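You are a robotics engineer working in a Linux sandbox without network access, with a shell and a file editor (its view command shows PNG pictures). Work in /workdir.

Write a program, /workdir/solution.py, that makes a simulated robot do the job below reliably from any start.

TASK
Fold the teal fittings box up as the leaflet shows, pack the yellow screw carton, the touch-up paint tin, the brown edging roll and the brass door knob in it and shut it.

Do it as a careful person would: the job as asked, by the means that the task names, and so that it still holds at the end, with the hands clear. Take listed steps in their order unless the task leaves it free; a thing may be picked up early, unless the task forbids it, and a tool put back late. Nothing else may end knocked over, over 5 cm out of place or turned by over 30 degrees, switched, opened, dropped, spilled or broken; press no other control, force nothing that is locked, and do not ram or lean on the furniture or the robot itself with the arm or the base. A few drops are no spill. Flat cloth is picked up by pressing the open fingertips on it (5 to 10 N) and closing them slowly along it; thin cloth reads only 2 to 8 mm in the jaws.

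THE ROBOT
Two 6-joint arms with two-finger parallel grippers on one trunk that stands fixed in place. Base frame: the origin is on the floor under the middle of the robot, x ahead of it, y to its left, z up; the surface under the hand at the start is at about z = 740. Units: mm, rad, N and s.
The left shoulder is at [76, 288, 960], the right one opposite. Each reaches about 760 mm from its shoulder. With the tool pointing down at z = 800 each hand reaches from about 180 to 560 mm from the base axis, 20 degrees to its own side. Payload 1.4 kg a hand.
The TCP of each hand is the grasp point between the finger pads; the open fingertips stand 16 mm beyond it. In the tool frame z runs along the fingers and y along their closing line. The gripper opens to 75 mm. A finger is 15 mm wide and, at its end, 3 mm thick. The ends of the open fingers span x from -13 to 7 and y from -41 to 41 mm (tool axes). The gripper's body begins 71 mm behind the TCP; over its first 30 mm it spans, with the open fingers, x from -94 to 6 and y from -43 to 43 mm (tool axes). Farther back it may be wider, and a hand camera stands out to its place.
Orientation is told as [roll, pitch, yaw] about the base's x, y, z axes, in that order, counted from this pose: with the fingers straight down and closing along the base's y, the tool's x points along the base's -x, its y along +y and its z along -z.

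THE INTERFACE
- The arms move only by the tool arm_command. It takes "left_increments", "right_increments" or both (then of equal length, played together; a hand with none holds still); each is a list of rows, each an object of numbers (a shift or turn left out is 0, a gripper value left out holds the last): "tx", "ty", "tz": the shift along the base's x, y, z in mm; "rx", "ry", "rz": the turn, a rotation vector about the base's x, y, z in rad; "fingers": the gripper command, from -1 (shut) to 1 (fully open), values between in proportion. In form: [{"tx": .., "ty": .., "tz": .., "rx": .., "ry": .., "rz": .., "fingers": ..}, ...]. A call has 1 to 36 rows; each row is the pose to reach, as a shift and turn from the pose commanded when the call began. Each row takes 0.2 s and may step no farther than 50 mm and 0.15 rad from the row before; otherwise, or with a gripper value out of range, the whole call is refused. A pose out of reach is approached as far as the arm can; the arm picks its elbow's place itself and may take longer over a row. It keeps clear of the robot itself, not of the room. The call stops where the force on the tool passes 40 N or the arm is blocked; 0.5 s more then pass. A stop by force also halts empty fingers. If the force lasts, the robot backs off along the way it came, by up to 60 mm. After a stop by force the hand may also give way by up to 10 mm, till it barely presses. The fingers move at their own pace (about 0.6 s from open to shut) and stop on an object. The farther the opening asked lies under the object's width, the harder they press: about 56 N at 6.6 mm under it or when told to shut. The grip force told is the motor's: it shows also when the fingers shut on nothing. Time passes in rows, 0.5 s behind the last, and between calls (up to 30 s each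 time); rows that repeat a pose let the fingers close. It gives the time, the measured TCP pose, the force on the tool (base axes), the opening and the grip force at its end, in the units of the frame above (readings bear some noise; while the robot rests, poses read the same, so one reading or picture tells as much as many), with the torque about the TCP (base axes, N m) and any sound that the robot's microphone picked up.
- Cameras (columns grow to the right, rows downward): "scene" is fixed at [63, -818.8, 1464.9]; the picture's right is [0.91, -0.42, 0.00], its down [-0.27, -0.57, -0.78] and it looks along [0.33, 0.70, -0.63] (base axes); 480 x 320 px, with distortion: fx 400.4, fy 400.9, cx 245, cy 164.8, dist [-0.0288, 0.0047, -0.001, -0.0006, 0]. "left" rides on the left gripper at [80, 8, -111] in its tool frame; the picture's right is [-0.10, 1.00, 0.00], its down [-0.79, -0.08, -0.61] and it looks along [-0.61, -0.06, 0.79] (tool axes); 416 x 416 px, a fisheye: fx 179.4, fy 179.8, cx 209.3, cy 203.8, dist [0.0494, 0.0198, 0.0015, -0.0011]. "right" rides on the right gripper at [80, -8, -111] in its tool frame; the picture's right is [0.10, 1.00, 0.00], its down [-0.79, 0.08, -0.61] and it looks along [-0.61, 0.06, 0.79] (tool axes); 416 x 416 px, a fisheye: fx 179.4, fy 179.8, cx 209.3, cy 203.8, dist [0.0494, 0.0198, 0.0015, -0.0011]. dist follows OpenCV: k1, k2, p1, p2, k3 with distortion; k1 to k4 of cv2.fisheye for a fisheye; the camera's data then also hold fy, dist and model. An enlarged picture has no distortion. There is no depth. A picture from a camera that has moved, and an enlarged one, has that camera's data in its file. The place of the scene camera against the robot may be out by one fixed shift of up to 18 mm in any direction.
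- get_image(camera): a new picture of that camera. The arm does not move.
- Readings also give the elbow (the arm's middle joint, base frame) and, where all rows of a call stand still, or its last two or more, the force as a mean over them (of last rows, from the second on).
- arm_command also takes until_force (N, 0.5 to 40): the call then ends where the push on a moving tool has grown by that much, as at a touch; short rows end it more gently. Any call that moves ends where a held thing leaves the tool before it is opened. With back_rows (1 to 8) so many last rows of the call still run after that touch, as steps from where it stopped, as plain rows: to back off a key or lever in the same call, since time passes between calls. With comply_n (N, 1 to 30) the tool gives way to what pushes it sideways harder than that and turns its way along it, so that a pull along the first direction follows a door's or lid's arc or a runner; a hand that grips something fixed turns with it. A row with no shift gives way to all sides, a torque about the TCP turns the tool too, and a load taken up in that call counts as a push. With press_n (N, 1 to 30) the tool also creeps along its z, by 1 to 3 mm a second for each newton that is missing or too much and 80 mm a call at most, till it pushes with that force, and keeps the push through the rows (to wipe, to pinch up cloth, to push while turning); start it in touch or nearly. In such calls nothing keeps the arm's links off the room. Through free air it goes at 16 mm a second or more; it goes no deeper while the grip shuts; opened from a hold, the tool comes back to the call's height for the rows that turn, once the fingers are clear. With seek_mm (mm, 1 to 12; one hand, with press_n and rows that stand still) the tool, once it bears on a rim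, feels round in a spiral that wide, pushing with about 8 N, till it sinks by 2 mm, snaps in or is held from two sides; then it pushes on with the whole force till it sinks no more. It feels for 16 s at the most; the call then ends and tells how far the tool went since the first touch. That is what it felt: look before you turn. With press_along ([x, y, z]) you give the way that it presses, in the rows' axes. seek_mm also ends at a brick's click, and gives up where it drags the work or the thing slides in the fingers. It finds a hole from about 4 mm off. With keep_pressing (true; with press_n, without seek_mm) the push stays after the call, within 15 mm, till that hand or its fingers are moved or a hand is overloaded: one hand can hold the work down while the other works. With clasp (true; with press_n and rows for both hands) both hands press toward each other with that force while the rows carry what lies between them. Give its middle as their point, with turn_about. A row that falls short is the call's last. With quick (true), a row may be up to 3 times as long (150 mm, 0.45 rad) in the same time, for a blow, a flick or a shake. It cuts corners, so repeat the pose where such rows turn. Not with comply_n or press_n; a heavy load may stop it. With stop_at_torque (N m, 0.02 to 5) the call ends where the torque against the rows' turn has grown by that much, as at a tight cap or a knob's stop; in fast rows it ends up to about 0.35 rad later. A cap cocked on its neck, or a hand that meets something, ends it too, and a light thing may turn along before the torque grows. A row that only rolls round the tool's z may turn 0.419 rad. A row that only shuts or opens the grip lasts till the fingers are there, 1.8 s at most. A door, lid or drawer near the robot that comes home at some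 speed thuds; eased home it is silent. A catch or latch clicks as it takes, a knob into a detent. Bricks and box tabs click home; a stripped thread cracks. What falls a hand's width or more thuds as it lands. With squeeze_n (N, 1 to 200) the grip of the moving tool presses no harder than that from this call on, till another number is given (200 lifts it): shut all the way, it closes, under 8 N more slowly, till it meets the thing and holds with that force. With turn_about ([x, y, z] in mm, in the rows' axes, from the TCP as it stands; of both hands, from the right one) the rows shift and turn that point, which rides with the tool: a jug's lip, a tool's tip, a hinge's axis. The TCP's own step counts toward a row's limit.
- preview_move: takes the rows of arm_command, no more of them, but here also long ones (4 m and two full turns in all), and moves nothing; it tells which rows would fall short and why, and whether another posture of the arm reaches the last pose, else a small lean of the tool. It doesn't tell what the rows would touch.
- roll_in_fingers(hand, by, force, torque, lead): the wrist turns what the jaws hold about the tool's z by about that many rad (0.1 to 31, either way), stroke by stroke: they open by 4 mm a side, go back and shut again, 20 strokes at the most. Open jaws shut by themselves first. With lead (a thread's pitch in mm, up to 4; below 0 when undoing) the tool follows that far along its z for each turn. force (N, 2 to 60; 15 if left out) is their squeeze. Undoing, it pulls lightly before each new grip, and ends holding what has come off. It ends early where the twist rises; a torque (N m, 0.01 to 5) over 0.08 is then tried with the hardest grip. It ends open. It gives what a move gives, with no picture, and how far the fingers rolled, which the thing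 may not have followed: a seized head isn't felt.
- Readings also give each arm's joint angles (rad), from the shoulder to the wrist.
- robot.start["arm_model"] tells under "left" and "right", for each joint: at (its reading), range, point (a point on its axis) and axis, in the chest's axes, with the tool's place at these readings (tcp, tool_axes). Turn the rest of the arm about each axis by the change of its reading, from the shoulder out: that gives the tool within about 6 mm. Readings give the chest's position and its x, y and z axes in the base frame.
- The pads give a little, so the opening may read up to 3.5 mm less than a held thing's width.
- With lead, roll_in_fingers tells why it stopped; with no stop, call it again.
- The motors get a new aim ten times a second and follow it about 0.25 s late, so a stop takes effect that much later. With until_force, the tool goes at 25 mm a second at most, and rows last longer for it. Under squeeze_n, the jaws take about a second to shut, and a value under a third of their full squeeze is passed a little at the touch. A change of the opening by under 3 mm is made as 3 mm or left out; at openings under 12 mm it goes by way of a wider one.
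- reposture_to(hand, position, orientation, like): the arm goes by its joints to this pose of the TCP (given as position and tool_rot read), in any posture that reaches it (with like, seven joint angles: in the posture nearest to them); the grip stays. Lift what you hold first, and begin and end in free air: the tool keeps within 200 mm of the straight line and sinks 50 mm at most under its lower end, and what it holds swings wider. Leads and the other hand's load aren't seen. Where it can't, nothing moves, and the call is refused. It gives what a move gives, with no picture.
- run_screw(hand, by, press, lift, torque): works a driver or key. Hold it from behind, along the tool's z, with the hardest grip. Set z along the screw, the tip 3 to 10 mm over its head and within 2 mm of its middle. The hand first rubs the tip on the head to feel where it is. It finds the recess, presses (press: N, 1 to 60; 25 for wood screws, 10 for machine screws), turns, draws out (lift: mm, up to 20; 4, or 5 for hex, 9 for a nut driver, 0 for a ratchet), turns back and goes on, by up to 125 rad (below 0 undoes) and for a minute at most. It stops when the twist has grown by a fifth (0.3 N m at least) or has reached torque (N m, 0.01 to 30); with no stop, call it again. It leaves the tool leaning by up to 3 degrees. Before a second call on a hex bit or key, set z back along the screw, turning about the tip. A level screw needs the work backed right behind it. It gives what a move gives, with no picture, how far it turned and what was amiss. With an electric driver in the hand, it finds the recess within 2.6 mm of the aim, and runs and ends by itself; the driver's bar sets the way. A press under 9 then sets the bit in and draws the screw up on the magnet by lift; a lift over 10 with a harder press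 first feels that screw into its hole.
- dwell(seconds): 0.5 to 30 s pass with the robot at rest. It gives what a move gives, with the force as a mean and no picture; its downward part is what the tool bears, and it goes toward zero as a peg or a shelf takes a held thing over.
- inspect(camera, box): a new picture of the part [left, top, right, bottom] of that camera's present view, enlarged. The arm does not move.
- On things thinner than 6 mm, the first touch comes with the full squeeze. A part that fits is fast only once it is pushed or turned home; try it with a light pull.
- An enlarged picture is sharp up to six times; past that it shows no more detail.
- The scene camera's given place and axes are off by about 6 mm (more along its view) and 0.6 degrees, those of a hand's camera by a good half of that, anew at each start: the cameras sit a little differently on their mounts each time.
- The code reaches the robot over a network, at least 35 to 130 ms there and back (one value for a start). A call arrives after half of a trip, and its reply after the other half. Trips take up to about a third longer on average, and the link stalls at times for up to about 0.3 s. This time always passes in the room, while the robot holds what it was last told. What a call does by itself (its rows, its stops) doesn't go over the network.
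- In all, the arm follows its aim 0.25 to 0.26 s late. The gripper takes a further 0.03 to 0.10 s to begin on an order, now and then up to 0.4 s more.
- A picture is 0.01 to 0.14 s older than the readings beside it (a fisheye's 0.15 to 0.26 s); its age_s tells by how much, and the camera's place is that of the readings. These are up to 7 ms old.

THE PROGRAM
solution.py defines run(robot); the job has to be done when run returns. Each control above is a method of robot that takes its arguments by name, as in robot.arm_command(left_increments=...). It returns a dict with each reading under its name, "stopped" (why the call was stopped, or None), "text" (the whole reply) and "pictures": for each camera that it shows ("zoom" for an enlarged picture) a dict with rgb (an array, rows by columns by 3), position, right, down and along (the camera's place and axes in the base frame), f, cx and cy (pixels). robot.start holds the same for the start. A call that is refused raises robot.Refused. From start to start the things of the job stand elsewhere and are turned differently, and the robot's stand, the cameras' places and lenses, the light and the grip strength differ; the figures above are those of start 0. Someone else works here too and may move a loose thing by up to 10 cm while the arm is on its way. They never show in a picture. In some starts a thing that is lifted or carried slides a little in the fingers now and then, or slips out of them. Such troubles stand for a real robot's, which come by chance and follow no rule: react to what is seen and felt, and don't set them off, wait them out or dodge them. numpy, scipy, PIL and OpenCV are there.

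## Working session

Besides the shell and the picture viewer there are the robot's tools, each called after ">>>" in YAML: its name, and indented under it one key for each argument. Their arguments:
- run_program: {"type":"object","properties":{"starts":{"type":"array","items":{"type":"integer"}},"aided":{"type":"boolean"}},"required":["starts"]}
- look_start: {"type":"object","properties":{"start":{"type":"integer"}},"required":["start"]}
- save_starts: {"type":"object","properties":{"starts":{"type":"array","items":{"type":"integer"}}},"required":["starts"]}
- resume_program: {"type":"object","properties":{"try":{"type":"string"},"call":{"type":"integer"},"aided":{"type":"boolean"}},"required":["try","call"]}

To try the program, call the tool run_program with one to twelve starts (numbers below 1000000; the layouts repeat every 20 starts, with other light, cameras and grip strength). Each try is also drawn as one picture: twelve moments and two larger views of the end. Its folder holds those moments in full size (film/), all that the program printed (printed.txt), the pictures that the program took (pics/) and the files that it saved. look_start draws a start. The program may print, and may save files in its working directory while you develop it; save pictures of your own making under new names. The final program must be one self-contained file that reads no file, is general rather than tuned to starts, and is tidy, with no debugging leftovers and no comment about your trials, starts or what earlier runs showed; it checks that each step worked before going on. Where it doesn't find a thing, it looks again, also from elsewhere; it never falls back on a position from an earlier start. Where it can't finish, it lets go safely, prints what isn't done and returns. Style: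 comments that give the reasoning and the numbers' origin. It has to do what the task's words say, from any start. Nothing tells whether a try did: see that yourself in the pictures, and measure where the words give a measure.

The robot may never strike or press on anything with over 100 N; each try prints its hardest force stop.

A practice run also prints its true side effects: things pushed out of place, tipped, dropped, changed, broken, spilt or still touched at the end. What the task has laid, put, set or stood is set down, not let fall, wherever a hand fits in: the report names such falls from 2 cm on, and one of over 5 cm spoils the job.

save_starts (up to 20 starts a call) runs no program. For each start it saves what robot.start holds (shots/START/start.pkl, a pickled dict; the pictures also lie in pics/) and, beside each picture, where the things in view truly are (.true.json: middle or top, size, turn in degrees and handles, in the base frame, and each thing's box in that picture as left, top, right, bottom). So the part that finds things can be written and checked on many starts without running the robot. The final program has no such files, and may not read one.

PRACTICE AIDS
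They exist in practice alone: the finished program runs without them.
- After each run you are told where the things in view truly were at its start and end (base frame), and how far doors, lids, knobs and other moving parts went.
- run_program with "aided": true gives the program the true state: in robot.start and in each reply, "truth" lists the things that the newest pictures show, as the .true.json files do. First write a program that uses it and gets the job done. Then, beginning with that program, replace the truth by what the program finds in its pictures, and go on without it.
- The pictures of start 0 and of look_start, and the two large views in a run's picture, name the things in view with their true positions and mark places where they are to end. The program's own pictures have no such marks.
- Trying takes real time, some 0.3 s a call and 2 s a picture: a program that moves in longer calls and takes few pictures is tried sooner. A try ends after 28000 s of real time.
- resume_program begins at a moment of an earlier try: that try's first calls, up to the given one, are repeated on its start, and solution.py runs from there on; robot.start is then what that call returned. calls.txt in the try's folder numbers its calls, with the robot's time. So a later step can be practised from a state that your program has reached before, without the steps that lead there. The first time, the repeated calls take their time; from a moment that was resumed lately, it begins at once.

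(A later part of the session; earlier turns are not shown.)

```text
start 153: the program ran to its end; ended at 1787 s after 962 calls; force stops 1, the hardest at 40 N; side effects: none; picture: runs/077_start153/film.png
truly, at the start (base frame, mm): teal fittings box middle [414.0, -73.0, 741.0], turned -65.0 degrees; yellow screw carton middle [353.0, 244.0, 752.0], turned -155.0 degrees; teal fittings box inside top [416.0, -73.0, 743.0], turned -65.0 degrees; touch-up paint tin middle [451.0, 187.0, 755.0], turned -15.0 degrees; brown edging roll middle [510.0, -389.0, 751.0], turned 10.0 degrees; brass door knob middle [347.0, -271.0, 753.0], turned 161.0 degrees; teal fittings box left side middle [364.0, 36.0, 741.0], turned to 0.0 degrees (shut 90.0, open 0.0); teal fittings box left front ear middle [271.0, -7.0, 741.0], turned to -0.0 degrees (shut 90.0, open 0.0); teal fittings box left back ear middle [455.0, 78.0, 741.0], turned to 0.0 degrees (shut 90.0, open 0.0); teal fittings box right front ear middle [372.0, -226.0, 741.0], turned to -0.0 degrees (shut 90.0, open 0.0); teal fittings box inner wall middle [273.0, -138.0, 741.0], turned to -0.0 degrees (shut 90.0, open 0.0); teal fittings box wall top middle [298.0, -127.0, 741.0], turned to -0.0 degrees (shut 90.0, open 0.0); teal fittings box front wall middle [323.0, -115.0, 741.0], turned to -0.0 degrees (shut 90.0, open 0.0); teal fittings box right side middle [465.0, -183.0, 741.0], turned to 0.0 degrees (shut 90.0, open 0.0); teal fittings box back wall middle [506.0, -31.0, 741.0], turned to -0.0 degrees (shut 90.0, open 0.0); teal fittings box left lid wing middle [549.0, 110.0, 741.0], turned to 0.0 degrees (shut 90.0, open 0.0)
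truly, at the end (base frame, mm): teal fittings box middle [361.0, -1.0, 741.0], turned -23.0 degrees; yellow screw carton middle [317.0, 34.0, 755.0], turned 149.0 degrees; teal fittings box inside top [362.0, 0.0, 743.0], turned -23.0 degrees; touch-up paint tin middle [310.0, -19.0, 758.0], turned -30.0 degrees; brown edging roll middle [411.0, 1.0, 754.0], turned 71.0 degrees; brass door knob middle [386.0, -52.0, 756.0], turned -179.0 degrees; teal fittings box left lid wing middle [321.0, 150.0, 842.0], turned to 76.6 degrees (shut 90.0, open 0.0); teal fittings box lid flap middle [417.0, 129.0, 909.0], turned to 86.5 degrees (shut 90.0, open 0.0); teal fittings box lid middle [416.0, 127.0, 834.0], turned to 42.6 degrees (shut 90.0, open 0.0); teal fittings box left back ear middle [326.0, 96.0, 766.0], turned to 86.0 degrees (shut 90.0, open 0.0); teal fittings box wall top middle [332.0, -69.0, 790.0], turned to 88.1 degrees (shut 90.0, open 0.0); teal fittings box front wall middle [330.0, -72.0, 766.0], turned to 89.4 degrees (shut 90.0, open 0.0); teal fittings box inner wall middle [333.0, -65.0, 766.0], turned to 91.1 degrees (shut 90.0, open 0.0); teal fittings box back wall middle [400.0, 88.0, 754.0], turned to 30.2 degrees (shut 90.0, open 0.0); fittings box leaflet middle [710.0, -425.0, 873.0], turned -84.0 degrees; teal fittings box left side middle [272.0, 37.0, 766.0], turned to 89.1 degrees (shut 90.0, open 0.0)
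truly, parts that move: teal fittings box left side turns from 90 (shut) to 0 (open) degrees: 0 at the start, 0 to 142.6 on the way, 89.1 at the end; teal fittings box left front ear turns from 90 (shut) to 0 (open) degrees: -0 at the start, -13.5 to 145 on the way, 89.6 at the end; teal fittings box left back ear turns from 90 (shut) to 0 (open) degrees: 0 at the start, -13.8 to 144.7 on the way, 86 at the end; teal fittings box right front ear turns from 90 (shut) to 0 (open) degrees: -0 at the start, -14.4 to 145.1 on the way, 89.6 at the end; teal fittings box inner wall turns from 90 (shut) to 0 (open) degrees: -0 at the start, -0 to 109.6 on the way, 91.1 at the end; teal fittings box wall top turns from 90 (shut) to 0 (open) degrees: -0 at the start, -0 to 97.3 on the way, 88.1 at the end; teal fittings box front wall turns from 90 (shut) to 0 (open) degrees: -0 at the start, -0.4 to 91.6 on the way, 89.4 at the end; teal fittings box right side turns from 90 (shut) to 0 (open) degrees: 0 at the start, 0 to 143 on the way, 89.1 at the end
locking the front wall: the box has moved
locking the front wall: stopped in row 1 (right hand): the force on the tool passed its limit at 40 N (the readings are from after the stop); the commanded pose is now the measured one
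raising the back wall: the box does not look as expected
shutting the lid: a wing is caught on the side
shutting the lid: a wing is caught on the side
shutting the lid: a wing is caught on the side
shutting the lid: a wing is caught on the side
shutting the lid: a wing is caught on the side
shutting the lid: a wing is caught on the side
Not done: shutting the lid
calls 962 real 3422 sim 1786.9 {'repos': '7,7', 'arm_c': '658,2570', 'get_i': '232,402', 'inspe': '54,62', 'dwell': '11,265'} truth fw89.4 wt88.1 iw91.1 bw30.2 lid42.6 flap86.5 ls89.1 lfe89.6 lbe86.0 lw76.6 rs89.1 rfe89.6 rbe86.3 rw81.0

start 158: the program ran to its end; ended at 1143 s after 614 calls; force stops 0; side effects: none; picture: runs/077_start158/film.png
truly, at the start (base frame, mm): teal fittings box middle [342.0, -22.0, 741.0], turned -94.0 degrees; yellow screw carton middle [389.0, 284.0, 752.0], turned 166.0 degrees; teal fittings box inside top [344.0, -23.0, 743.0], turned -94.0 degrees; touch-up paint tin middle [557.0, 237.0, 755.0], turned 120.0 degrees; brown edging roll middle [333.0, -344.0, 751.0], turned -94.0 degrees; brass door knob middle [457.0, -216.0, 753.0], turned -121.0 degrees; teal fittings box left side middle [350.0, 98.0, 741.0], turned to 0.0 degrees (shut 90.0, open 0.0); teal fittings box right side middle [335.0, -143.0, 741.0], turned to 0.0 degrees (shut 90.0, open 0.0); teal fittings box left front ear middle [248.0, 104.0, 741.0], turned to -0.0 degrees (shut 90.0, open 0.0); teal fittings box right back ear middle [435.0, -149.0, 741.0], turned to 0.0 degrees (shut 90.0, open 0.0); teal fittings box left back ear middle [450.0, 91.0, 741.0], turned to 0.0 degrees (shut 90.0, open 0.0); teal fittings box right front ear middle [232.0, -136.0,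 741.0], turned to -0.0 degrees (shut 90.0, open 0.0); teal fittings box front wall middle [242.0, -16.0, 741.0], turned to -0.0 degrees (shut 90.0, open 0.0); teal fittings box back wall middle [443.0, -29.0, 741.0], turned to -0.0 degrees (shut 90.0, open 0.0); teal fittings box wall top middle [214.0, -14.0, 741.0], turned to -0.0 degrees (shut 90.0, open 0.0); teal fittings box right lid wing middle [534.0, -145.0, 741.0], turned to 0.0 degrees (shut 90.0, open 0.0)
truly, at the end (base frame, mm): teal fittings box wall top middle [327.0, -62.0, 790.0], turned to 89.5 degrees (shut 90.0, open 0.0); fittings box leaflet middle [704.0, -358.0, 873.0], turned -85.0 degrees; teal fittings box front wall middle [325.0, -65.0, 766.0], turned to 89.4 degrees (shut 90.0, open 0.0); teal fittings box inner wall middle [330.0, -59.0, 766.0], turned to 89.6 degrees (shut 90.0, open 0.0); teal fittings box left side middle [300.0, 56.0, 766.0], turned to 89.5 degrees (shut 90.0, open 0.0); teal fittings box right side middle [449.0, -67.0, 766.0], turned to 89.5 degrees (shut 90.0, open 0.0); teal fittings box right lid wing middle [447.0, -63.0, 768.0], turned to 87.8 degrees (shut 90.0, open 0.0); teal fittings box back wall middle [423.0, 53.0, 766.0], turned to 90.5 degrees (shut 90.0, open 0.0); pin-on hinge middle [428.0, -855.0, 759.0], turned -90.0 degrees; teal fittings box lid middle [377.0, -2.0, 786.0], turned to 92.1 degrees (shut 90.0, open 0.0)
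truly, parts that move: teal fittings box left side turns from 90 (shut) to 0 (open) degrees: 0 at the start, 0 to 143.9 on the way, 89.5 at the end; teal fittings box right side turns from 90 (shut) to 0 (open) degrees: 0 at the start, 0 to 142 on the way, 89.5 at the end; teal fittings box left front ear turns from 90 (shut) to 0 (open) degrees: -0 at the start, -17.3 to 143 on the way, 89.6 at the end; teal fittings box right back ear turns from 90 (shut) to 0 (open) degrees: 0 at the start, -12.6 to 145.2 on the way, 86.4 at the end; teal fittings box left back ear turns from 90 (shut) to 0 (open) degrees: 0 at the start, -17.6 to 145.6 on the way, 90 at the end; teal fittings box right front ear turns from 90 (shut) to 0 (open) degrees: -0 at the start, -12.4 to 144 on the way, 89.6 at the end; teal fittings box front wall turns from 90 (shut) to 0 (open) degrees: -0 at the start, -0.2 to 91.1 on the way, 89.4 at the end; teal fittings box back wall turns from 90 (shut) to 0 (open) degrees: -0 at the start, -1 to 90.5 on the way, 90.5 at the end
folding the left side up: a pose was out of reach
folding the left side up: a pose was out of reach
The box is folded, packed and shut.
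calls 614 real 2175 sim 1142.6 {'repos': '6,6', 'arm_c': '402,1449', 'get_i': '158,309', 'inspe': '37,48', 'dwell': '11,266'} truth fw89.4 wt89.5 iw89.6 bw90.5 lid92.1 flap88.1 ls89.5 lfe89.6 lbe90.0 lw87.8 rs89.5 rfe89.6 rbe86.4 rw87.8

start 154: the program ran to its end; ended at 1158 s after 618 calls; force stops 0; side effects: none; picture: runs/077_start154/film.png
truly, at the start (base frame, mm): teal fittings box middle [475.0, 60.0, 741.0], turned -53.0 degrees; yellow screw carton middle [522.0, 370.0, 752.0], turned -32.0 degrees; teal fittings box inside top [477.0, 61.0, 743.0], turned -53.0 degrees; touch-up paint tin middle [366.0, 263.0, 755.0], turned 94.0 degrees; brown edging roll middle [605.0, -235.0, 751.0], turned -82.0 degrees; brass door knob middle [568.0, -104.0, 753.0], turned -26.0 degrees; teal fittings box left side middle [403.0, 157.0, 741.0], turned to 0.0 degrees (shut 90.0, open 0.0); teal fittings box left back ear middle [484.0, 217.0, 741.0], turned to 0.0 degrees (shut 90.0, open 0.0); teal fittings box left front ear middle [321.0, 95.0, 741.0], turned to -0.0 degrees (shut 90.0, open 0.0); teal fittings box left lid wing middle [569.0, 268.0, 741.0], turned to 0.0 degrees (shut 90.0, open 0.0); teal fittings box back wall middle [556.0, 120.0, 741.0], turned to -0.0 degrees (shut 90.0, open 0.0); teal fittings box front wall middle [395.0, 0.0, 741.0], turned to -0.0 degrees (shut 90.0, open 0.0); teal fittings box wall top middle [373.0, -17.0, 741.0], turned to -0.0 degrees (shut 90.0, open 0.0); teal fittings box lid middle [633.0, 177.0, 741.0], turned to 0.0 degrees (shut 90.0, open 0.0); teal fittings box inner wall middle [351.0, -33.0, 741.0], turned to 0.0 degrees (shut 90.0, open 0.0); teal fittings box lid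 flap middle [706.0, 232.0, 741.0], turned to 0.0 degrees (shut 90.0, open 0.0)
truly, at the end (base frame, mm): teal fittings box wall top middle [344.0, -54.0, 790.0], turned to 89.4 degrees (shut 90.0, open 0.0); teal fittings box front wall middle [342.0, -57.0, 766.0], turned to 89.4 degrees (shut 90.0, open 0.0); teal fittings box left side middle [323.0, 65.0, 766.0], turned to 89.5 degrees (shut 90.0, open 0.0); teal fittings box left lid wing middle [327.0, 64.0, 768.0], turned to 87.8 degrees (shut 90.0, open 0.0); pin-on hinge middle [529.0, -755.0, 759.0], turned -90.0 degrees; teal fittings box inner wall middle [347.0, -51.0, 766.0], turned to 89.8 degrees (shut 90.0, open 0.0); teal fittings box right side middle [466.0, -65.0, 766.0], turned to 89.5 degrees (shut 90.0, open 0.0); teal fittings box right lid wing middle [464.0, -61.0, 768.0], turned to 87.8 degrees (shut 90.0, open 0.0); teal fittings box back wall middle [446.0, 57.0, 766.0], turned to 90.5 degrees (shut 90.0, open 0.0)
truly, parts that move: teal fittings box left side turns from 90 (shut) to 0 (open) degrees: 0 at the start, 0 to 140.8 on the way, 89.5 at the end; teal fittings box left back ear turns from 90 (shut) to 0 (open) degrees: 0 at the start, -10.1 to 145.4 on the way, 90 at the end; teal fittings box left front ear turns from 90 (shut) to 0 (open) degrees: -0 at the start, -9.8 to 144.5 on the way, 89.6 at the end; teal fittings box left lid wing turns from 90 (shut) to 0 (open) degrees: 0 at the start, 0 to 143.5 on the way, 87.8 at the end; teal fittings box back wall turns from 90 (shut) to 0 (open) degrees: -0 at the start, -1.1 to 90.5 on the way, 90.5 at the end; teal fittings box front wall turns from 90 (shut) to 0 (open) degrees: -0 at the start, -0 to 91.5 on the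 way, 89.4 at the end; teal fittings box wall top turns from 90 (shut) to 0 (open) degrees: -0 at the start, -0 to 96.4 on the way, 89.4 at the end; teal fittings box lid turns from 90 (shut) to 0 (open) degrees: 0 at the start, -0.8 to 92.1 on the way, 92.1 at the end
moving the edging roll aside: the fingers read 0.0 mm, not its width
moving the edging roll aside: it is not where it should be
The box is folded, packed and shut.
calls 618 real 2237 sim 1157.9 {'repos': '2,2', 'arm_c': '404,1503', 'get_i': '164,318', 'inspe': '37,41', 'dwell': '11,288'} truth fw89.4 wt89.4 iw89.8 bw90.5 lid92.1 flap88.1 ls89.5 lfe89.6 lbe90.0 lw87.8 rs89.5 rfe89.6 rbe86.3 rw87.5

start 159: the program ran to its end; ended at 1102 s after 595 calls; force stops 0; side effects: none; picture: runs/077_start159/film.png
truly, at the start (base frame, mm): teal fittings box middle [397.0, -45.0, 741.0], turned -51.0 degrees; yellow screw carton middle [415.0, 225.0, 752.0], turned 19.0 degrees; teal fittings box inside top [398.0, -44.0, 743.0], turned -51.0 degrees; touch-up paint tin middle [276.0, 239.0, 755.0], turned -43.0 degrees; brown edging roll middle [283.0, -301.0, 751.0], turned 170.0 degrees; brass door knob middle [456.0, -223.0, 753.0], turned -27.0 degrees; teal fittings box left side middle [320.0, 48.0, 741.0], turned to 0.0 degrees (shut 90.0, open 0.0); teal fittings box left back ear middle [398.0, 112.0, 741.0], turned to 0.0 degrees (shut 90.0, open 0.0); teal fittings box wall top middle [298.0, -126.0, 741.0], turned to -0.0 degrees (shut 90.0, open 0.0); teal fittings box front wall middle [319.0, -109.0, 741.0], turned to -0.0 degrees (shut 90.0, open 0.0); teal fittings box inner wall middle [277.0, -143.0, 741.0], turned to 0.0 degrees (shut 90.0, open 0.0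); teal fittings box left front ear middle [241.0, -17.0, 741.0], turned to -0.0 degrees (shut 90.0, open 0.0); teal fittings box right front ear middle [394.0, -203.0, 741.0], turned to -0.0 degrees (shut 90.0, open 0.0); teal fittings box left lid wing middle [481.0, 167.0, 741.0], turned to 0.0 degrees (shut 90.0, open 0.0); teal fittings box back wall middle [475.0, 19.0, 741.0], turned to -0.0 degrees (shut 90.0, open 0.0); teal fittings box right side middle [474.0, -138.0, 741.0], turned to 0.0 degrees (shut 90.0, open 0.0)
truly, at the end (base frame, mm): teal fittings box middle [384.0, -9.0, 741.0], turned -40.0 degrees; teal fittings box wall top middle [337.0, -66.0, 790.0], turned to 89.7 degrees (shut 90.0, open 0.0); teal fittings box front wall middle [335.0, -68.0, 766.0], turned to 89.4 degrees (shut 90.0, open 0.0); teal fittings box inner wall middle [340.0, -63.0, 766.0], turned to 89.5 degrees (shut 90.0, open 0.0); teal fittings box lid flap middle [342.0, -60.0, 769.0], turned to 88.3 degrees (shut 90.0, open 0.0); teal fittings box right side middle [459.0, -71.0, 766.0], turned to 89.5 degrees (shut 90.0, open 0.0); teal fittings box right lid wing middle [458.0, -66.0, 771.0], turned to 87.7 degrees (shut 90.0, open 0.0); teal fittings box left side middle [310.0, 52.0, 766.0], turned to 89.5 degrees (shut 90.0, open 0.0); fittings box leaflet middle [739.0, -385.0, 873.0], turned -93.0 degrees; teal fittings box back wall middle [433.0, 50.0, 766.0], turned to 88.8 degrees (shut 90.0, open 0.0); teal fittings box lid middle [388.0, -5.0, 789.0], turned to 91.6 degrees (shut 90.0, open 0.0); pin-on hinge middle [428.0, -855.0, 759.0], turned -90.0 degrees
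truly, parts that move: teal fittings box left side turns from 90 (shut) to 0 (open) degrees: 0 at the start, 0 to 143 on the way, 89.5 at the end; teal fittings box left back ear turns from 90 (shut) to 0 (open) degrees: 0 at the start, -14.6 to 145.4 on the way, 89.5 at the end; teal fittings box wall top turns from 90 (shut) to 0 (open) degrees: -0 at the start, -0 to 96.6 on the way, 89.7 at the end; teal fittings box front wall turns from 90 (shut) to 0 (open) degrees: -0 at the start, -0.5 to 91 on the way, 89.4 at the end; teal fittings box inner wall turns from 90 (shut) to 0 (open) degrees: 0 at the start, 0 to 110.9 on the way, 89.5 at the end; teal fittings box left front ear turns from 90 (shut) to 0 (open) degrees: -0 at the start, -14.3 to 144.7 on the way, 89.6 at the end; teal fittings box right front ear turns from 90 (shut) to 0 (open) degrees: -0 at the start, -12.8 to 145 on the way, 89.6 at the end; teal fittings box left lid wing turns from 90 (shut) to 0 (open) degrees: 0 at the start, 0 to 144.9 on the way, 87.7 at the end
The box is folded, packed and shut.
calls 595 real 2153 sim 1101.9 {'repos': '4,4', 'arm_c': '392,1449', 'get_i': '152,290', 'inspe': '36,40', 'dwell': '11,285'} truth fw89.4 wt89.7 iw89.5 bw88.8 lid91.6 flap88.3 ls89.5 lfe89.6 lbe89.5 lw87.7 rs89.5 rfe89.6 rbe86.7 rw87.7

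start 142: the program ran to its end; ended at 1189 s after 659 calls; force stops 0; side effects: none; picture: runs/077_start142/film.png
truly, at the start (base frame, mm): teal fittings box middle [326.0, 54.0, 741.0], turned -76.0 degrees; yellow screw carton middle [374.0, 353.0, 752.0], turned 126.0 degrees; teal fittings box inside top [328.0, 55.0, 743.0], turned -76.0 degrees; touch-up paint tin middle [319.0, 249.0, 755.0], turned 159.0 degrees; brown edging roll middle [223.0, -197.0, 751.0], turned -22.0 degrees; brass door knob middle [489.0, -233.0, 753.0], turned -134.0 degrees; teal fittings box left back ear middle [394.0, 196.0, 741.0], turned to 0.0 degrees (shut 90.0, open 0.0); teal fittings box left side middle [296.0, 171.0, 741.0], turned to 0.0 degrees (shut 90.0, open 0.0); teal fittings box left lid wing middle [492.0, 210.0, 741.0], turned to 0.0 degrees (shut 90.0, open 0.0); teal fittings box back wall middle [424.0, 79.0, 741.0], turned to -0.0 degrees (shut 90.0, open 0.0); teal fittings box right front ear middle [257.0, -88.0, 741.0], turned to -0.0 degrees (shut 90.0, open 0.0); teal fittings box lid middle [516.0, 103.0, 741.0], turned to 0.0 degrees (shut 90.0, open 0.0); teal fittings box right side middle [356.0, -62.0, 741.0], turned to 0.0 degrees (shut 90.0, open 0.0); teal fittings box front wall middle [228.0, 30.0, 741.0], turned to -0.0 degrees (shut 90.0, open 0.0); teal fittings box wall top middle [202.0, 23.0, 741.0], turned to -0.0 degrees (shut 90.0, open 0.0); teal fittings box inner wall middle [176.0, 16.0, 741.0], turned to 0.0 degrees (shut 90.0, open 0.0)
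truly, at the end (base frame, mm): fittings box leaflet middle [650.0, -311.0, 873.0], turned -89.0 degrees; teal fittings box wall top middle [341.0, -67.0, 790.0], turned to 88.0 degrees (shut 90.0, open 0.0); teal fittings box front wall middle [339.0, -70.0, 766.0], turned to 89.4 degrees (shut 90.0, open 0.0); pin-on hinge middle [378.0, -805.0, 759.0], turned -90.0 degrees; teal fittings box lid flap middle [347.0, -61.0, 778.0], turned to 89.2 degrees (shut 90.0, open 0.0); teal fittings box left lid wing middle [328.0, 52.0, 775.0], turned to 87.7 degrees (shut 90.0, open 0.0); teal fittings box left side middle [323.0, 53.0, 766.0], turned to 89.5 degrees (shut 90.0, open 0.0); teal fittings box right side middle [462.0, -82.0, 766.0], turned to 89.5 degrees (shut 90.0, open 0.0); teal fittings box right lid wing middle [461.0, -77.0, 775.0], turned to 87.7 degrees (shut 90.0, open 0.0); teal fittings box back wall middle [447.0, 41.0, 766.0], turned to 87.1 degrees (shut 90.0, open 0.0); teal fittings box lid middle [398.0, -9.0, 793.0], turned to 89.7 degrees (shut 90.0, open 0.0)
truly, parts that move: teal fittings box left back ear turns from 90 (shut) to 0 (open) degrees: 0 at the start, -11.8 to 145.6 on the way, 89.4 at the end; teal fittings box left side turns from 90 (shut) to 0 (open) degrees: 0 at the start, 0 to 141.6 on the way, 89.5 at the end; teal fittings box left lid wing turns from 90 (shut) to 0 (open) degrees: 0 at the start, 0 to 145.7 on the way, 87.7 at the end; teal fittings box back wall turns from 90 (shut) to 0 (open) degrees: -0 at the start, -1.2 to 90.5 on the way, 87.1 at the end; teal fittings box right front ear turns from 90 (shut) to 0 (open) degrees: -0 at the start, -11.1 to 144.8 on the way, 89.6 at the end; teal fittings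 box lid turns from 90 (shut) to 0 (open) degrees: 0 at the start, -0.9 to 92.2 on the way, 89.7 at the end; teal fittings box right side turns from 90 (shut) to 0 (open) degrees: 0 at the start, 0 to 141.4 on the way, 89.5 at the end; teal fittings box front wall turns from 90 (shut) to 0 (open) degrees: -0 at the start, -1.6 to 91.2 on the way, 89.4 at the end
The box is folded, packed and shut.
calls 659 real 2304 sim 1188.8 {'repos': '2,2', 'arm_c': '438,1576', 'get_i': '167,309', 'inspe': '41,48', 'dwell': '11,266'} truth fw89.4 wt88.0 iw91.2 bw87.1 lid89.7 flap89.2 ls89.5 lfe89.6 lbe89.4 lw87.7 rs89.1 rfe89.6 rbe86.4 rw87.5

start 152: the program ran to its end; ended at 1123 s after 591 calls; force stops 0; side effects: none; picture: runs/077_start152/film.png
truly, at the start (base frame, mm): teal fittings box middle [472.0, 92.0, 741.0], turned -58.0 degrees; yellow screw carton middle [470.0, 358.0, 752.0], turned -50.0 degrees; teal fittings box inside top [473.0, 92.0, 743.0], turned -58.0 degrees; touch-up paint tin middle [558.0, 372.0, 755.0], turned 23.0 degrees; brown edging roll middle [492.0, -179.0, 751.0], turned -29.0 degrees; brass door knob middle [575.0, -146.0, 753.0], turned -1.0 degrees; teal fittings box left back ear middle [492.0, 247.0, 741.0], turned to 0.0 degrees (shut 90.0, open 0.0); teal fittings box right front ear middle [450.0, -65.0, 741.0], turned to -0.0 degrees (shut 90.0, open 0.0)
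truly, at the end (base frame, mm): teal fittings box inside top [382.0, -4.0, 743.0], turned -42.0 degrees; teal fittings box wall top middle [332.0, -60.0, 790.0], turned to 90.2 degrees (shut 90.0, open 0.0); teal fittings box front wall middle [329.0, -62.0, 766.0], turned to 89.4 degrees (shut 90.0, open 0.0); teal fittings box inner wall middle [334.0, -57.0, 766.0], turned to 89.0 degrees (shut 90.0, open 0.0); teal fittings box left side middle [309.0, 60.0, 766.0], turned to 89.5 degrees (shut 90.0, open 0.0); teal fittings box left lid wing middle [314.0, 59.0, 768.0], turned to 87.8 degrees (shut 90.0, open 0.0); teal fittings box right side middle [453.0, -70.0, 766.0], turned to 89.5 degrees (shut 90.0, open 0.0); teal fittings box right lid wing middle [451.0, -66.0, 768.0], turned to 87.8 degrees (shut 90.0, open 0.0); teal fittings box back wall middle [432.0, 52.0, 766.0], turned to 90.5 degrees (shut 90.0, open 0.0); pin-on hinge middle [529.0, -805.0, 759.0], turned -90.0 degrees
truly, parts that move: teal fittings box left back ear turns from 90 (shut) to 0 (open) degrees: 0 at the start, -16.1 to 146.1 on the way, 90 at the end; teal fittings box right front ear turns from 90 (shut) to 0 (open) degrees: -0 at the start, -12.4 to 144.1 on the way, 89.6 at the end; teal fittings box left side turns from 90 (shut) to 0 (open) degrees: 0 at the start, 0 to 143.3 on the way, 89.5 at the end; teal fittings box left front ear turns from 90 (shut) to 0 (open) degrees: -0 at the start, -15.3 to 143.9 on the way, 89.6 at the end; teal fittings box front wall turns from 90 (shut) to 0 (open) degrees: -0 at the start, -0 to 91.1 on the way, 89.4 at the end; teal fittings box wall top turns from 90 (shut) to 0 (open) degrees: -0 at the start, -0 to 96.7 on the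 way, 90.2 at the end; teal fittings box inner wall turns from 90 (shut) to 0 (open) degrees: 0 at the start, 0 to 110.6 on the way, 89 at the end; teal fittings box back wall turns from 90 (shut) to 0 (open) degrees: -0 at the start, -1.1 to 90.5 on the way, 90.5 at the end
The box is folded, packed and shut.
calls 591 real 2169 sim 1122.8 {'repos': '2,2', 'arm_c': '387,1450', 'get_i': '154,293', 'inspe': '37,48', 'dwell': '11,284'} truth fw89.4 wt90.2 iw89.0 bw90.5 lid92.1 flap88.1 ls89.5 lfe89.6 lbe90.0 lw87.8 rs89.5 rfe89.6 rbe86.5 rw87.8

start 141: the program ran to its end; ended at 1213 s after 641 calls; force stops 0; side effects: none; picture: runs/077_start141/film.png
truly, at the start (base frame, mm): teal fittings box middle [369.0, -77.0, 741.0], turned -79.0 degrees; yellow screw carton middle [437.0, 281.0, 752.0], turned -155.0 degrees; teal fittings box inside top [371.0, -77.0, 743.0], turned -79.0 degrees; touch-up paint tin middle [462.0, 153.0, 755.0], turned -7.0 degrees; brown edging roll middle [255.0, -393.0, 751.0], turned 119.0 degrees; brass door knob middle [392.0, -337.0, 753.0], turned 141.0 degrees; teal fittings box left side middle [347.0, 41.0, 741.0], turned to 0.0 degrees (shut 90.0, open 0.0); teal fittings box left front ear middle [247.0, 22.0, 741.0], turned to -0.0 degrees (shut 90.0, open 0.0); teal fittings box left back ear middle [446.0, 60.0, 741.0], turned to 0.0 degrees (shut 90.0, open 0.0); teal fittings box right front ear middle [291.0, -215.0, 741.0], turned to -0.0 degrees (shut 90.0, open 0.0); teal fittings box front wall middle [270.0, -96.0, 741.0], turned to -0.0 degrees (shut 90.0, open 0.0); teal fittings box wall top middle [243.0, -101.0, 741.0], turned to -0.0 degrees (shut 90.0, open 0.0); teal fittings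 box inner wall middle [217.0, -106.0, 741.0], turned to -0.0 degrees (shut 90.0, open 0.0); teal fittings box right side middle [392.0, -196.0, 741.0], turned to 0.0 degrees (shut 90.0, open 0.0); teal fittings box back wall middle [468.0, -59.0, 741.0], turned to -0.0 degrees (shut 90.0, open 0.0); teal fittings box left lid wing middle [545.0, 68.0, 741.0], turned to 0.0 degrees (shut 90.0, open 0.0)
truly, at the end (base frame, mm): teal fittings box middle [376.0, -26.0, 741.0], turned -45.0 degrees; fittings box leaflet middle [636.0, -420.0, 873.0], turned -75.0 degrees; teal fittings box wall top middle [324.0, -78.0, 790.0], turned to 89.1 degrees (shut 90.0, open 0.0); teal fittings box front wall middle [322.0, -81.0, 766.0], turned to 89.4 degrees (shut 90.0, open 0.0); teal fittings box lid flap middle [330.0, -72.0, 779.0], turned to 89.6 degrees (shut 90.0, open 0.0); teal fittings box left lid wing middle [312.0, 41.0, 776.0], turned to 87.7 degrees (shut 90.0, open 0.0); teal fittings box left side middle [307.0, 42.0, 766.0], turned to 89.5 degrees (shut 90.0, open 0.0); teal fittings box right side middle [444.0, -95.0, 766.0], turned to 89.5 degrees (shut 90.0, open 0.0); teal fittings box right lid wing middle [444.0, -89.0, 776.0], turned to 87.7 degrees (shut 90.0, open 0.0); teal fittings box back wall middle [431.0, 29.0, 766.0], turned to 87.0 degrees (shut 90.0, open 0.0); teal fittings box lid middle [381.0, -21.0, 794.0], turned to 89.1 degrees (shut 90.0, open 0.0)
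truly, parts that move: teal fittings box left side turns from 90 (shut) to 0 (open) degrees: 0 at the start, 0 to 143 on the way, 89.5 at the end; teal fittings box left front ear turns from 90 (shut) to 0 (open) degrees: -0 at the start, -14.5 to 144.3 on the way, 89.6 at the end; teal fittings box left back ear turns from 90 (shut) to 0 (open) degrees: 0 at the start, -14.8 to 145.2 on the way, 89.4 at the end; teal fittings box right front ear turns from 90 (shut) to 0 (open) degrees: -0 at the start, -16.1 to 145.3 on the way, 89.6 at the end; teal fittings box front wall turns from 90 (shut) to 0 (open) degrees: -0 at the start, -0 to 91 on the way, 89.4 at the end; teal fittings box wall top turns from 90 (shut) to 0 (open) degrees: -0 at the start, -0 to 97 on the way, 89.1 at the end; teal fittings box inner wall turns from 90 (shut) to 0 (open) degrees: -0 at the start, -0 to 109.3 on the way, 90.1 at the end; teal fittings box right side turns from 90 (shut) to 0 (open) degrees: 0 at the start, 0 to 143.4 on the way, 89.5 at the end
moving the paint tin aside: it is not where it should be
locking the front wall: the right fingers read 0.0 mm, not a card
The box is folded, packed and shut.
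calls 641 real 2402 sim 1212.5 {'repos': '4,4', 'arm_c': '417,1621', 'get_i': '170,342', 'inspe': '39,49', 'dwell': '11,282'} truth fw89.4 wt89.1 iw90.1 bw87.0 lid89.1 flap89.6 ls89.5 lfe89.6 lbe89.4 lw87.7 rs89.5 rfe89.6 rbe87.1 rw87.5

start 144: the program ran to its end; ended at 1145 s after 587 calls; force stops 0; side effects: none; picture: runs/077_start144/film.png
truly, at the start (base frame, mm): teal fittings box middle [396.0, -63.0, 741.0], turned -72.0 degrees; yellow screw carton middle [440.0, 145.0, 752.0], turned -130.0 degrees; teal fittings box inside top [398.0, -63.0, 743.0], turned -72.0 degrees; touch-up paint tin middle [541.0, 194.0, 755.0], turned 68.0 degrees; brown edging roll middle [440.0, -240.0, 751.0], turned -128.0 degrees; brass door knob middle [253.0, -269.0, 753.0], turned -108.0 degrees; teal fittings box right front ear middle [335.0, -209.0, 741.0], turned to -0.0 degrees (shut 90.0, open 0.0); teal fittings box left side middle [360.0, 52.0, 741.0], turned to 0.0 degrees (shut 90.0, open 0.0); teal fittings box right side middle [432.0, -178.0, 741.0], turned to 0.0 degrees (shut 90.0, open 0.0); teal fittings box left front ear middle [262.0, 21.0, 741.0], turned to -0.0 degrees (shut 90.0, open 0.0); teal fittings box front wall middle [300.0, -94.0, 741.0], turned to -0.0 degrees (shut 90.0, open 0.0); teal fittings box wall top middle [274.0, -102.0, 741.0], turned to -0.0 degrees (shut 90.0, open 0.0); teal fittings box inner wall middle [248.0, -110.0, 741.0], turned to 0.0 degrees (shut 90.0, open 0.0); teal fittings box left back ear middle [455.0, 82.0, 741.0], turned to 0.0 degrees (shut 90.0, open 0.0); teal fittings box right back ear middle [528.0, -148.0, 741.0], turned to 0.0 degrees (shut 90.0, open 0.0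); teal fittings box back wall middle [492.0, -33.0, 741.0], turned to -0.0 degrees (shut 90.0, open 0.0)
truly, at the end (base frame, mm): teal fittings box middle [378.0, -25.0, 741.0], turned -46.0 degrees; teal fittings box wall top middle [326.0, -76.0, 790.0], turned to 89.7 degrees (shut 90.0, open 0.0); teal fittings box front wall middle [323.0, -79.0, 766.0], turned to 89.4 degrees (shut 90.0, open 0.0); teal fittings box inner wall middle [328.0, -74.0, 766.0], turned to 89.4 degrees (shut 90.0, open 0.0); teal fittings box left side middle [310.0, 44.0, 766.0], turned to 89.5 degrees (shut 90.0, open 0.0); teal fittings box right side middle [446.0, -94.0, 766.0], turned to 89.5 degrees (shut 90.0, open 0.0); teal fittings box right lid wing middle [445.0, -89.0, 769.0], turned to 87.8 degrees (shut 90.0, open 0.0); teal fittings box back wall middle [433.0, 29.0, 766.0], turned to 90.0 degrees (shut 90.0, open 0.0); teal fittings box lid middle [382.0, -21.0, 787.0], turned to 92.0 degrees (shut 90.0, open 0.0)
truly, parts that move: teal fittings box right front ear turns from 90 (shut) to 0 (open) degrees: -0 at the start, -14.4 to 144.3 on the way, 89.6 at the end; teal fittings box left side turns from 90 (shut) to 0 (open) degrees: 0 at the start, 0 to 143.4 on the way, 89.5 at the end; teal fittings box right side turns from 90 (shut) to 0 (open) degrees: 0 at the start, 0 to 143 on the way, 89.5 at the end; teal fittings box left front ear turns from 90 (shut) to 0 (open) degrees: -0 at the start, -15.9 to 145.2 on the way, 89.6 at the end; teal fittings box front wall turns from 90 (shut) to 0 (open) degrees: -0 at the start, -1.1 to 90.9 on the way, 89.4 at the end; teal fittings box wall top turns from 90 (shut) to 0 (open) degrees: -0 at the start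, -0 to 97.9 on the way, 89.7 at the end; teal fittings box inner wall turns from 90 (shut) to 0 (open) degrees: 0 at the start, 0 to 110.7 on the way, 89.4 at the end; teal fittings box left back ear turns from 90 (shut) to 0 (open) degrees: 0 at the start, -16.3 to 145.4 on the way, 89.6 at the end
moving the edging roll aside: it is not where it should be
The box is folded, packed and shut.
calls 587 real 2163 sim 1144.8 {'repos': '2,2', 'arm_c': '382,1433', 'get_i': '157,327', 'inspe': '35,50', 'dwell': '11,274'} truth fw89.4 wt89.7 iw89.4 bw90.0 lid92.0 flap88.3 ls89.5 lfe89.6 lbe89.6 lw87.8 rs89.5 rfe89.6 rbe86.5 rw87.8

start 147: the program ran to its end; ended at 1160 s after 616 calls; force stops 0; side effects: none; picture: runs/077_start147/film.png
truly, at the start (base frame, mm): teal fittings box middle [341.0, 18.0, 741.0], turned -88.0 degrees; yellow screw carton middle [373.0, 303.0, 752.0], turned 123.0 degrees; teal fittings box inside top [343.0, 18.0, 743.0], turned -88.0 degrees; touch-up paint tin middle [558.0, 207.0, 755.0], turned 92.0 degrees; brown edging roll middle [442.0, -299.0, 751.0], turned -145.0 degrees; brass door knob middle [274.0, -196.0, 753.0], turned 48.0 degrees; teal fittings box right side middle [347.0, -103.0, 741.0], turned to 0.0 degrees (shut 90.0, open 0.0); teal fittings box right front ear middle [244.0, -107.0, 741.0], turned to -0.0 degrees (shut 90.0, open 0.0); teal fittings box right back ear middle [447.0, -98.0, 741.0], turned to 0.0 degrees (shut 90.0, open 0.0); teal fittings box front wall middle [241.0, 13.0, 741.0], turned to -0.0 degrees (shut 90.0, open 0.0); teal fittings box left side middle [336.0, 138.0, 741.0], turned to 0.0 degrees (shut 90.0, open 0.0); teal fittings box wall top middle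 [213.0, 12.0, 741.0], turned to -0.0 degrees (shut 90.0, open 0.0); teal fittings box left front ear middle [234.0, 134.0, 741.0], turned to -0.0 degrees (shut 90.0, open 0.0); teal fittings box inner wall middle [186.0, 11.0, 741.0], turned to 0.0 degrees (shut 90.0, open 0.0); teal fittings box back wall middle [442.0, 22.0, 741.0], turned to -0.0 degrees (shut 90.0, open 0.0); teal fittings box left back ear middle [436.0, 142.0, 741.0], turned to 0.0 degrees (shut 90.0, open 0.0)
truly, at the end (base frame, mm): teal fittings box middle [385.0, -12.0, 741.0], turned -42.0 degrees; fittings box leaflet middle [659.0, -334.0, 873.0], turned -85.0 degrees; teal fittings box wall top middle [335.0, -66.0, 790.0], turned to 89.1 degrees (shut 90.0, open 0.0); pin-on hinge middle [379.0, -805.0, 759.0], turned -90.0 degrees; teal fittings box front wall middle [333.0, -69.0, 766.0], turned to 89.4 degrees (shut 90.0, open 0.0); teal fittings box inner wall middle [338.0, -64.0, 766.0], turned to 90.1 degrees (shut 90.0, open 0.0); teal fittings box left side middle [313.0, 53.0, 766.0], turned to 89.5 degrees (shut 90.0, open 0.0); teal fittings box right side middle [456.0, -77.0, 766.0], turned to 89.5 degrees (shut 90.0, open 0.0); teal fittings box back wall middle [436.0, 45.0, 766.0], turned to 90.5 degrees (shut 90.0, open 0.0); teal fittings box lid middle [388.0, -9.0, 786.0], turned to 92.1 degrees (shut 90.0, open 0.0)
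truly, parts that move: teal fittings box right side turns from 90 (shut) to 0 (open) degrees: 0 at the start, 0 to 142 on the way, 89.5 at the end; teal fittings box right front ear turns from 90 (shut) to 0 (open) degrees: -0 at the start, -12.3 to 144.5 on the way, 89.6 at the end; teal fittings box right back ear turns from 90 (shut) to 0 (open) degrees: 0 at the start, -12.6 to 145.9 on the way, 86.8 at the end; teal fittings box front wall turns from 90 (shut) to 0 (open) degrees: -0 at the start, -1 to 91.7 on the way, 89.4 at the end; teal fittings box left side turns from 90 (shut) to 0 (open) degrees: 0 at the start, 0 to 142.4 on the way, 89.5 at the end; teal fittings box wall top turns from 90 (shut) to 0 (open) degrees: -0 at the start, -0 to 89.8 on the way, 89.1 at the end; teal fittings box left front ear turns from 90 (shut) to 0 (open) degrees: -0 at the start, -13.1 to 144 on the way, 89.6 at the end; teal fittings box inner wall turns from 90 (shut) to 0 (open) degrees: 0 at the start, 0 to 110 on the way, 90.1 at the end
The box is folded, packed and shut.
calls 616 real 2247 sim 1159.2 {'repos': '4,4', 'arm_c': '403,1489', 'get_i': '159,325', 'inspe': '39,50', 'dwell': '11,286'} truth fw89.4 wt89.1 iw90.1 bw90.5 lid92.1 flap88.1 ls89.5 lfe89.6 lbe90.0 lw87.8 rs89.1 rfe89.6 rbe86.8 rw87.4
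```

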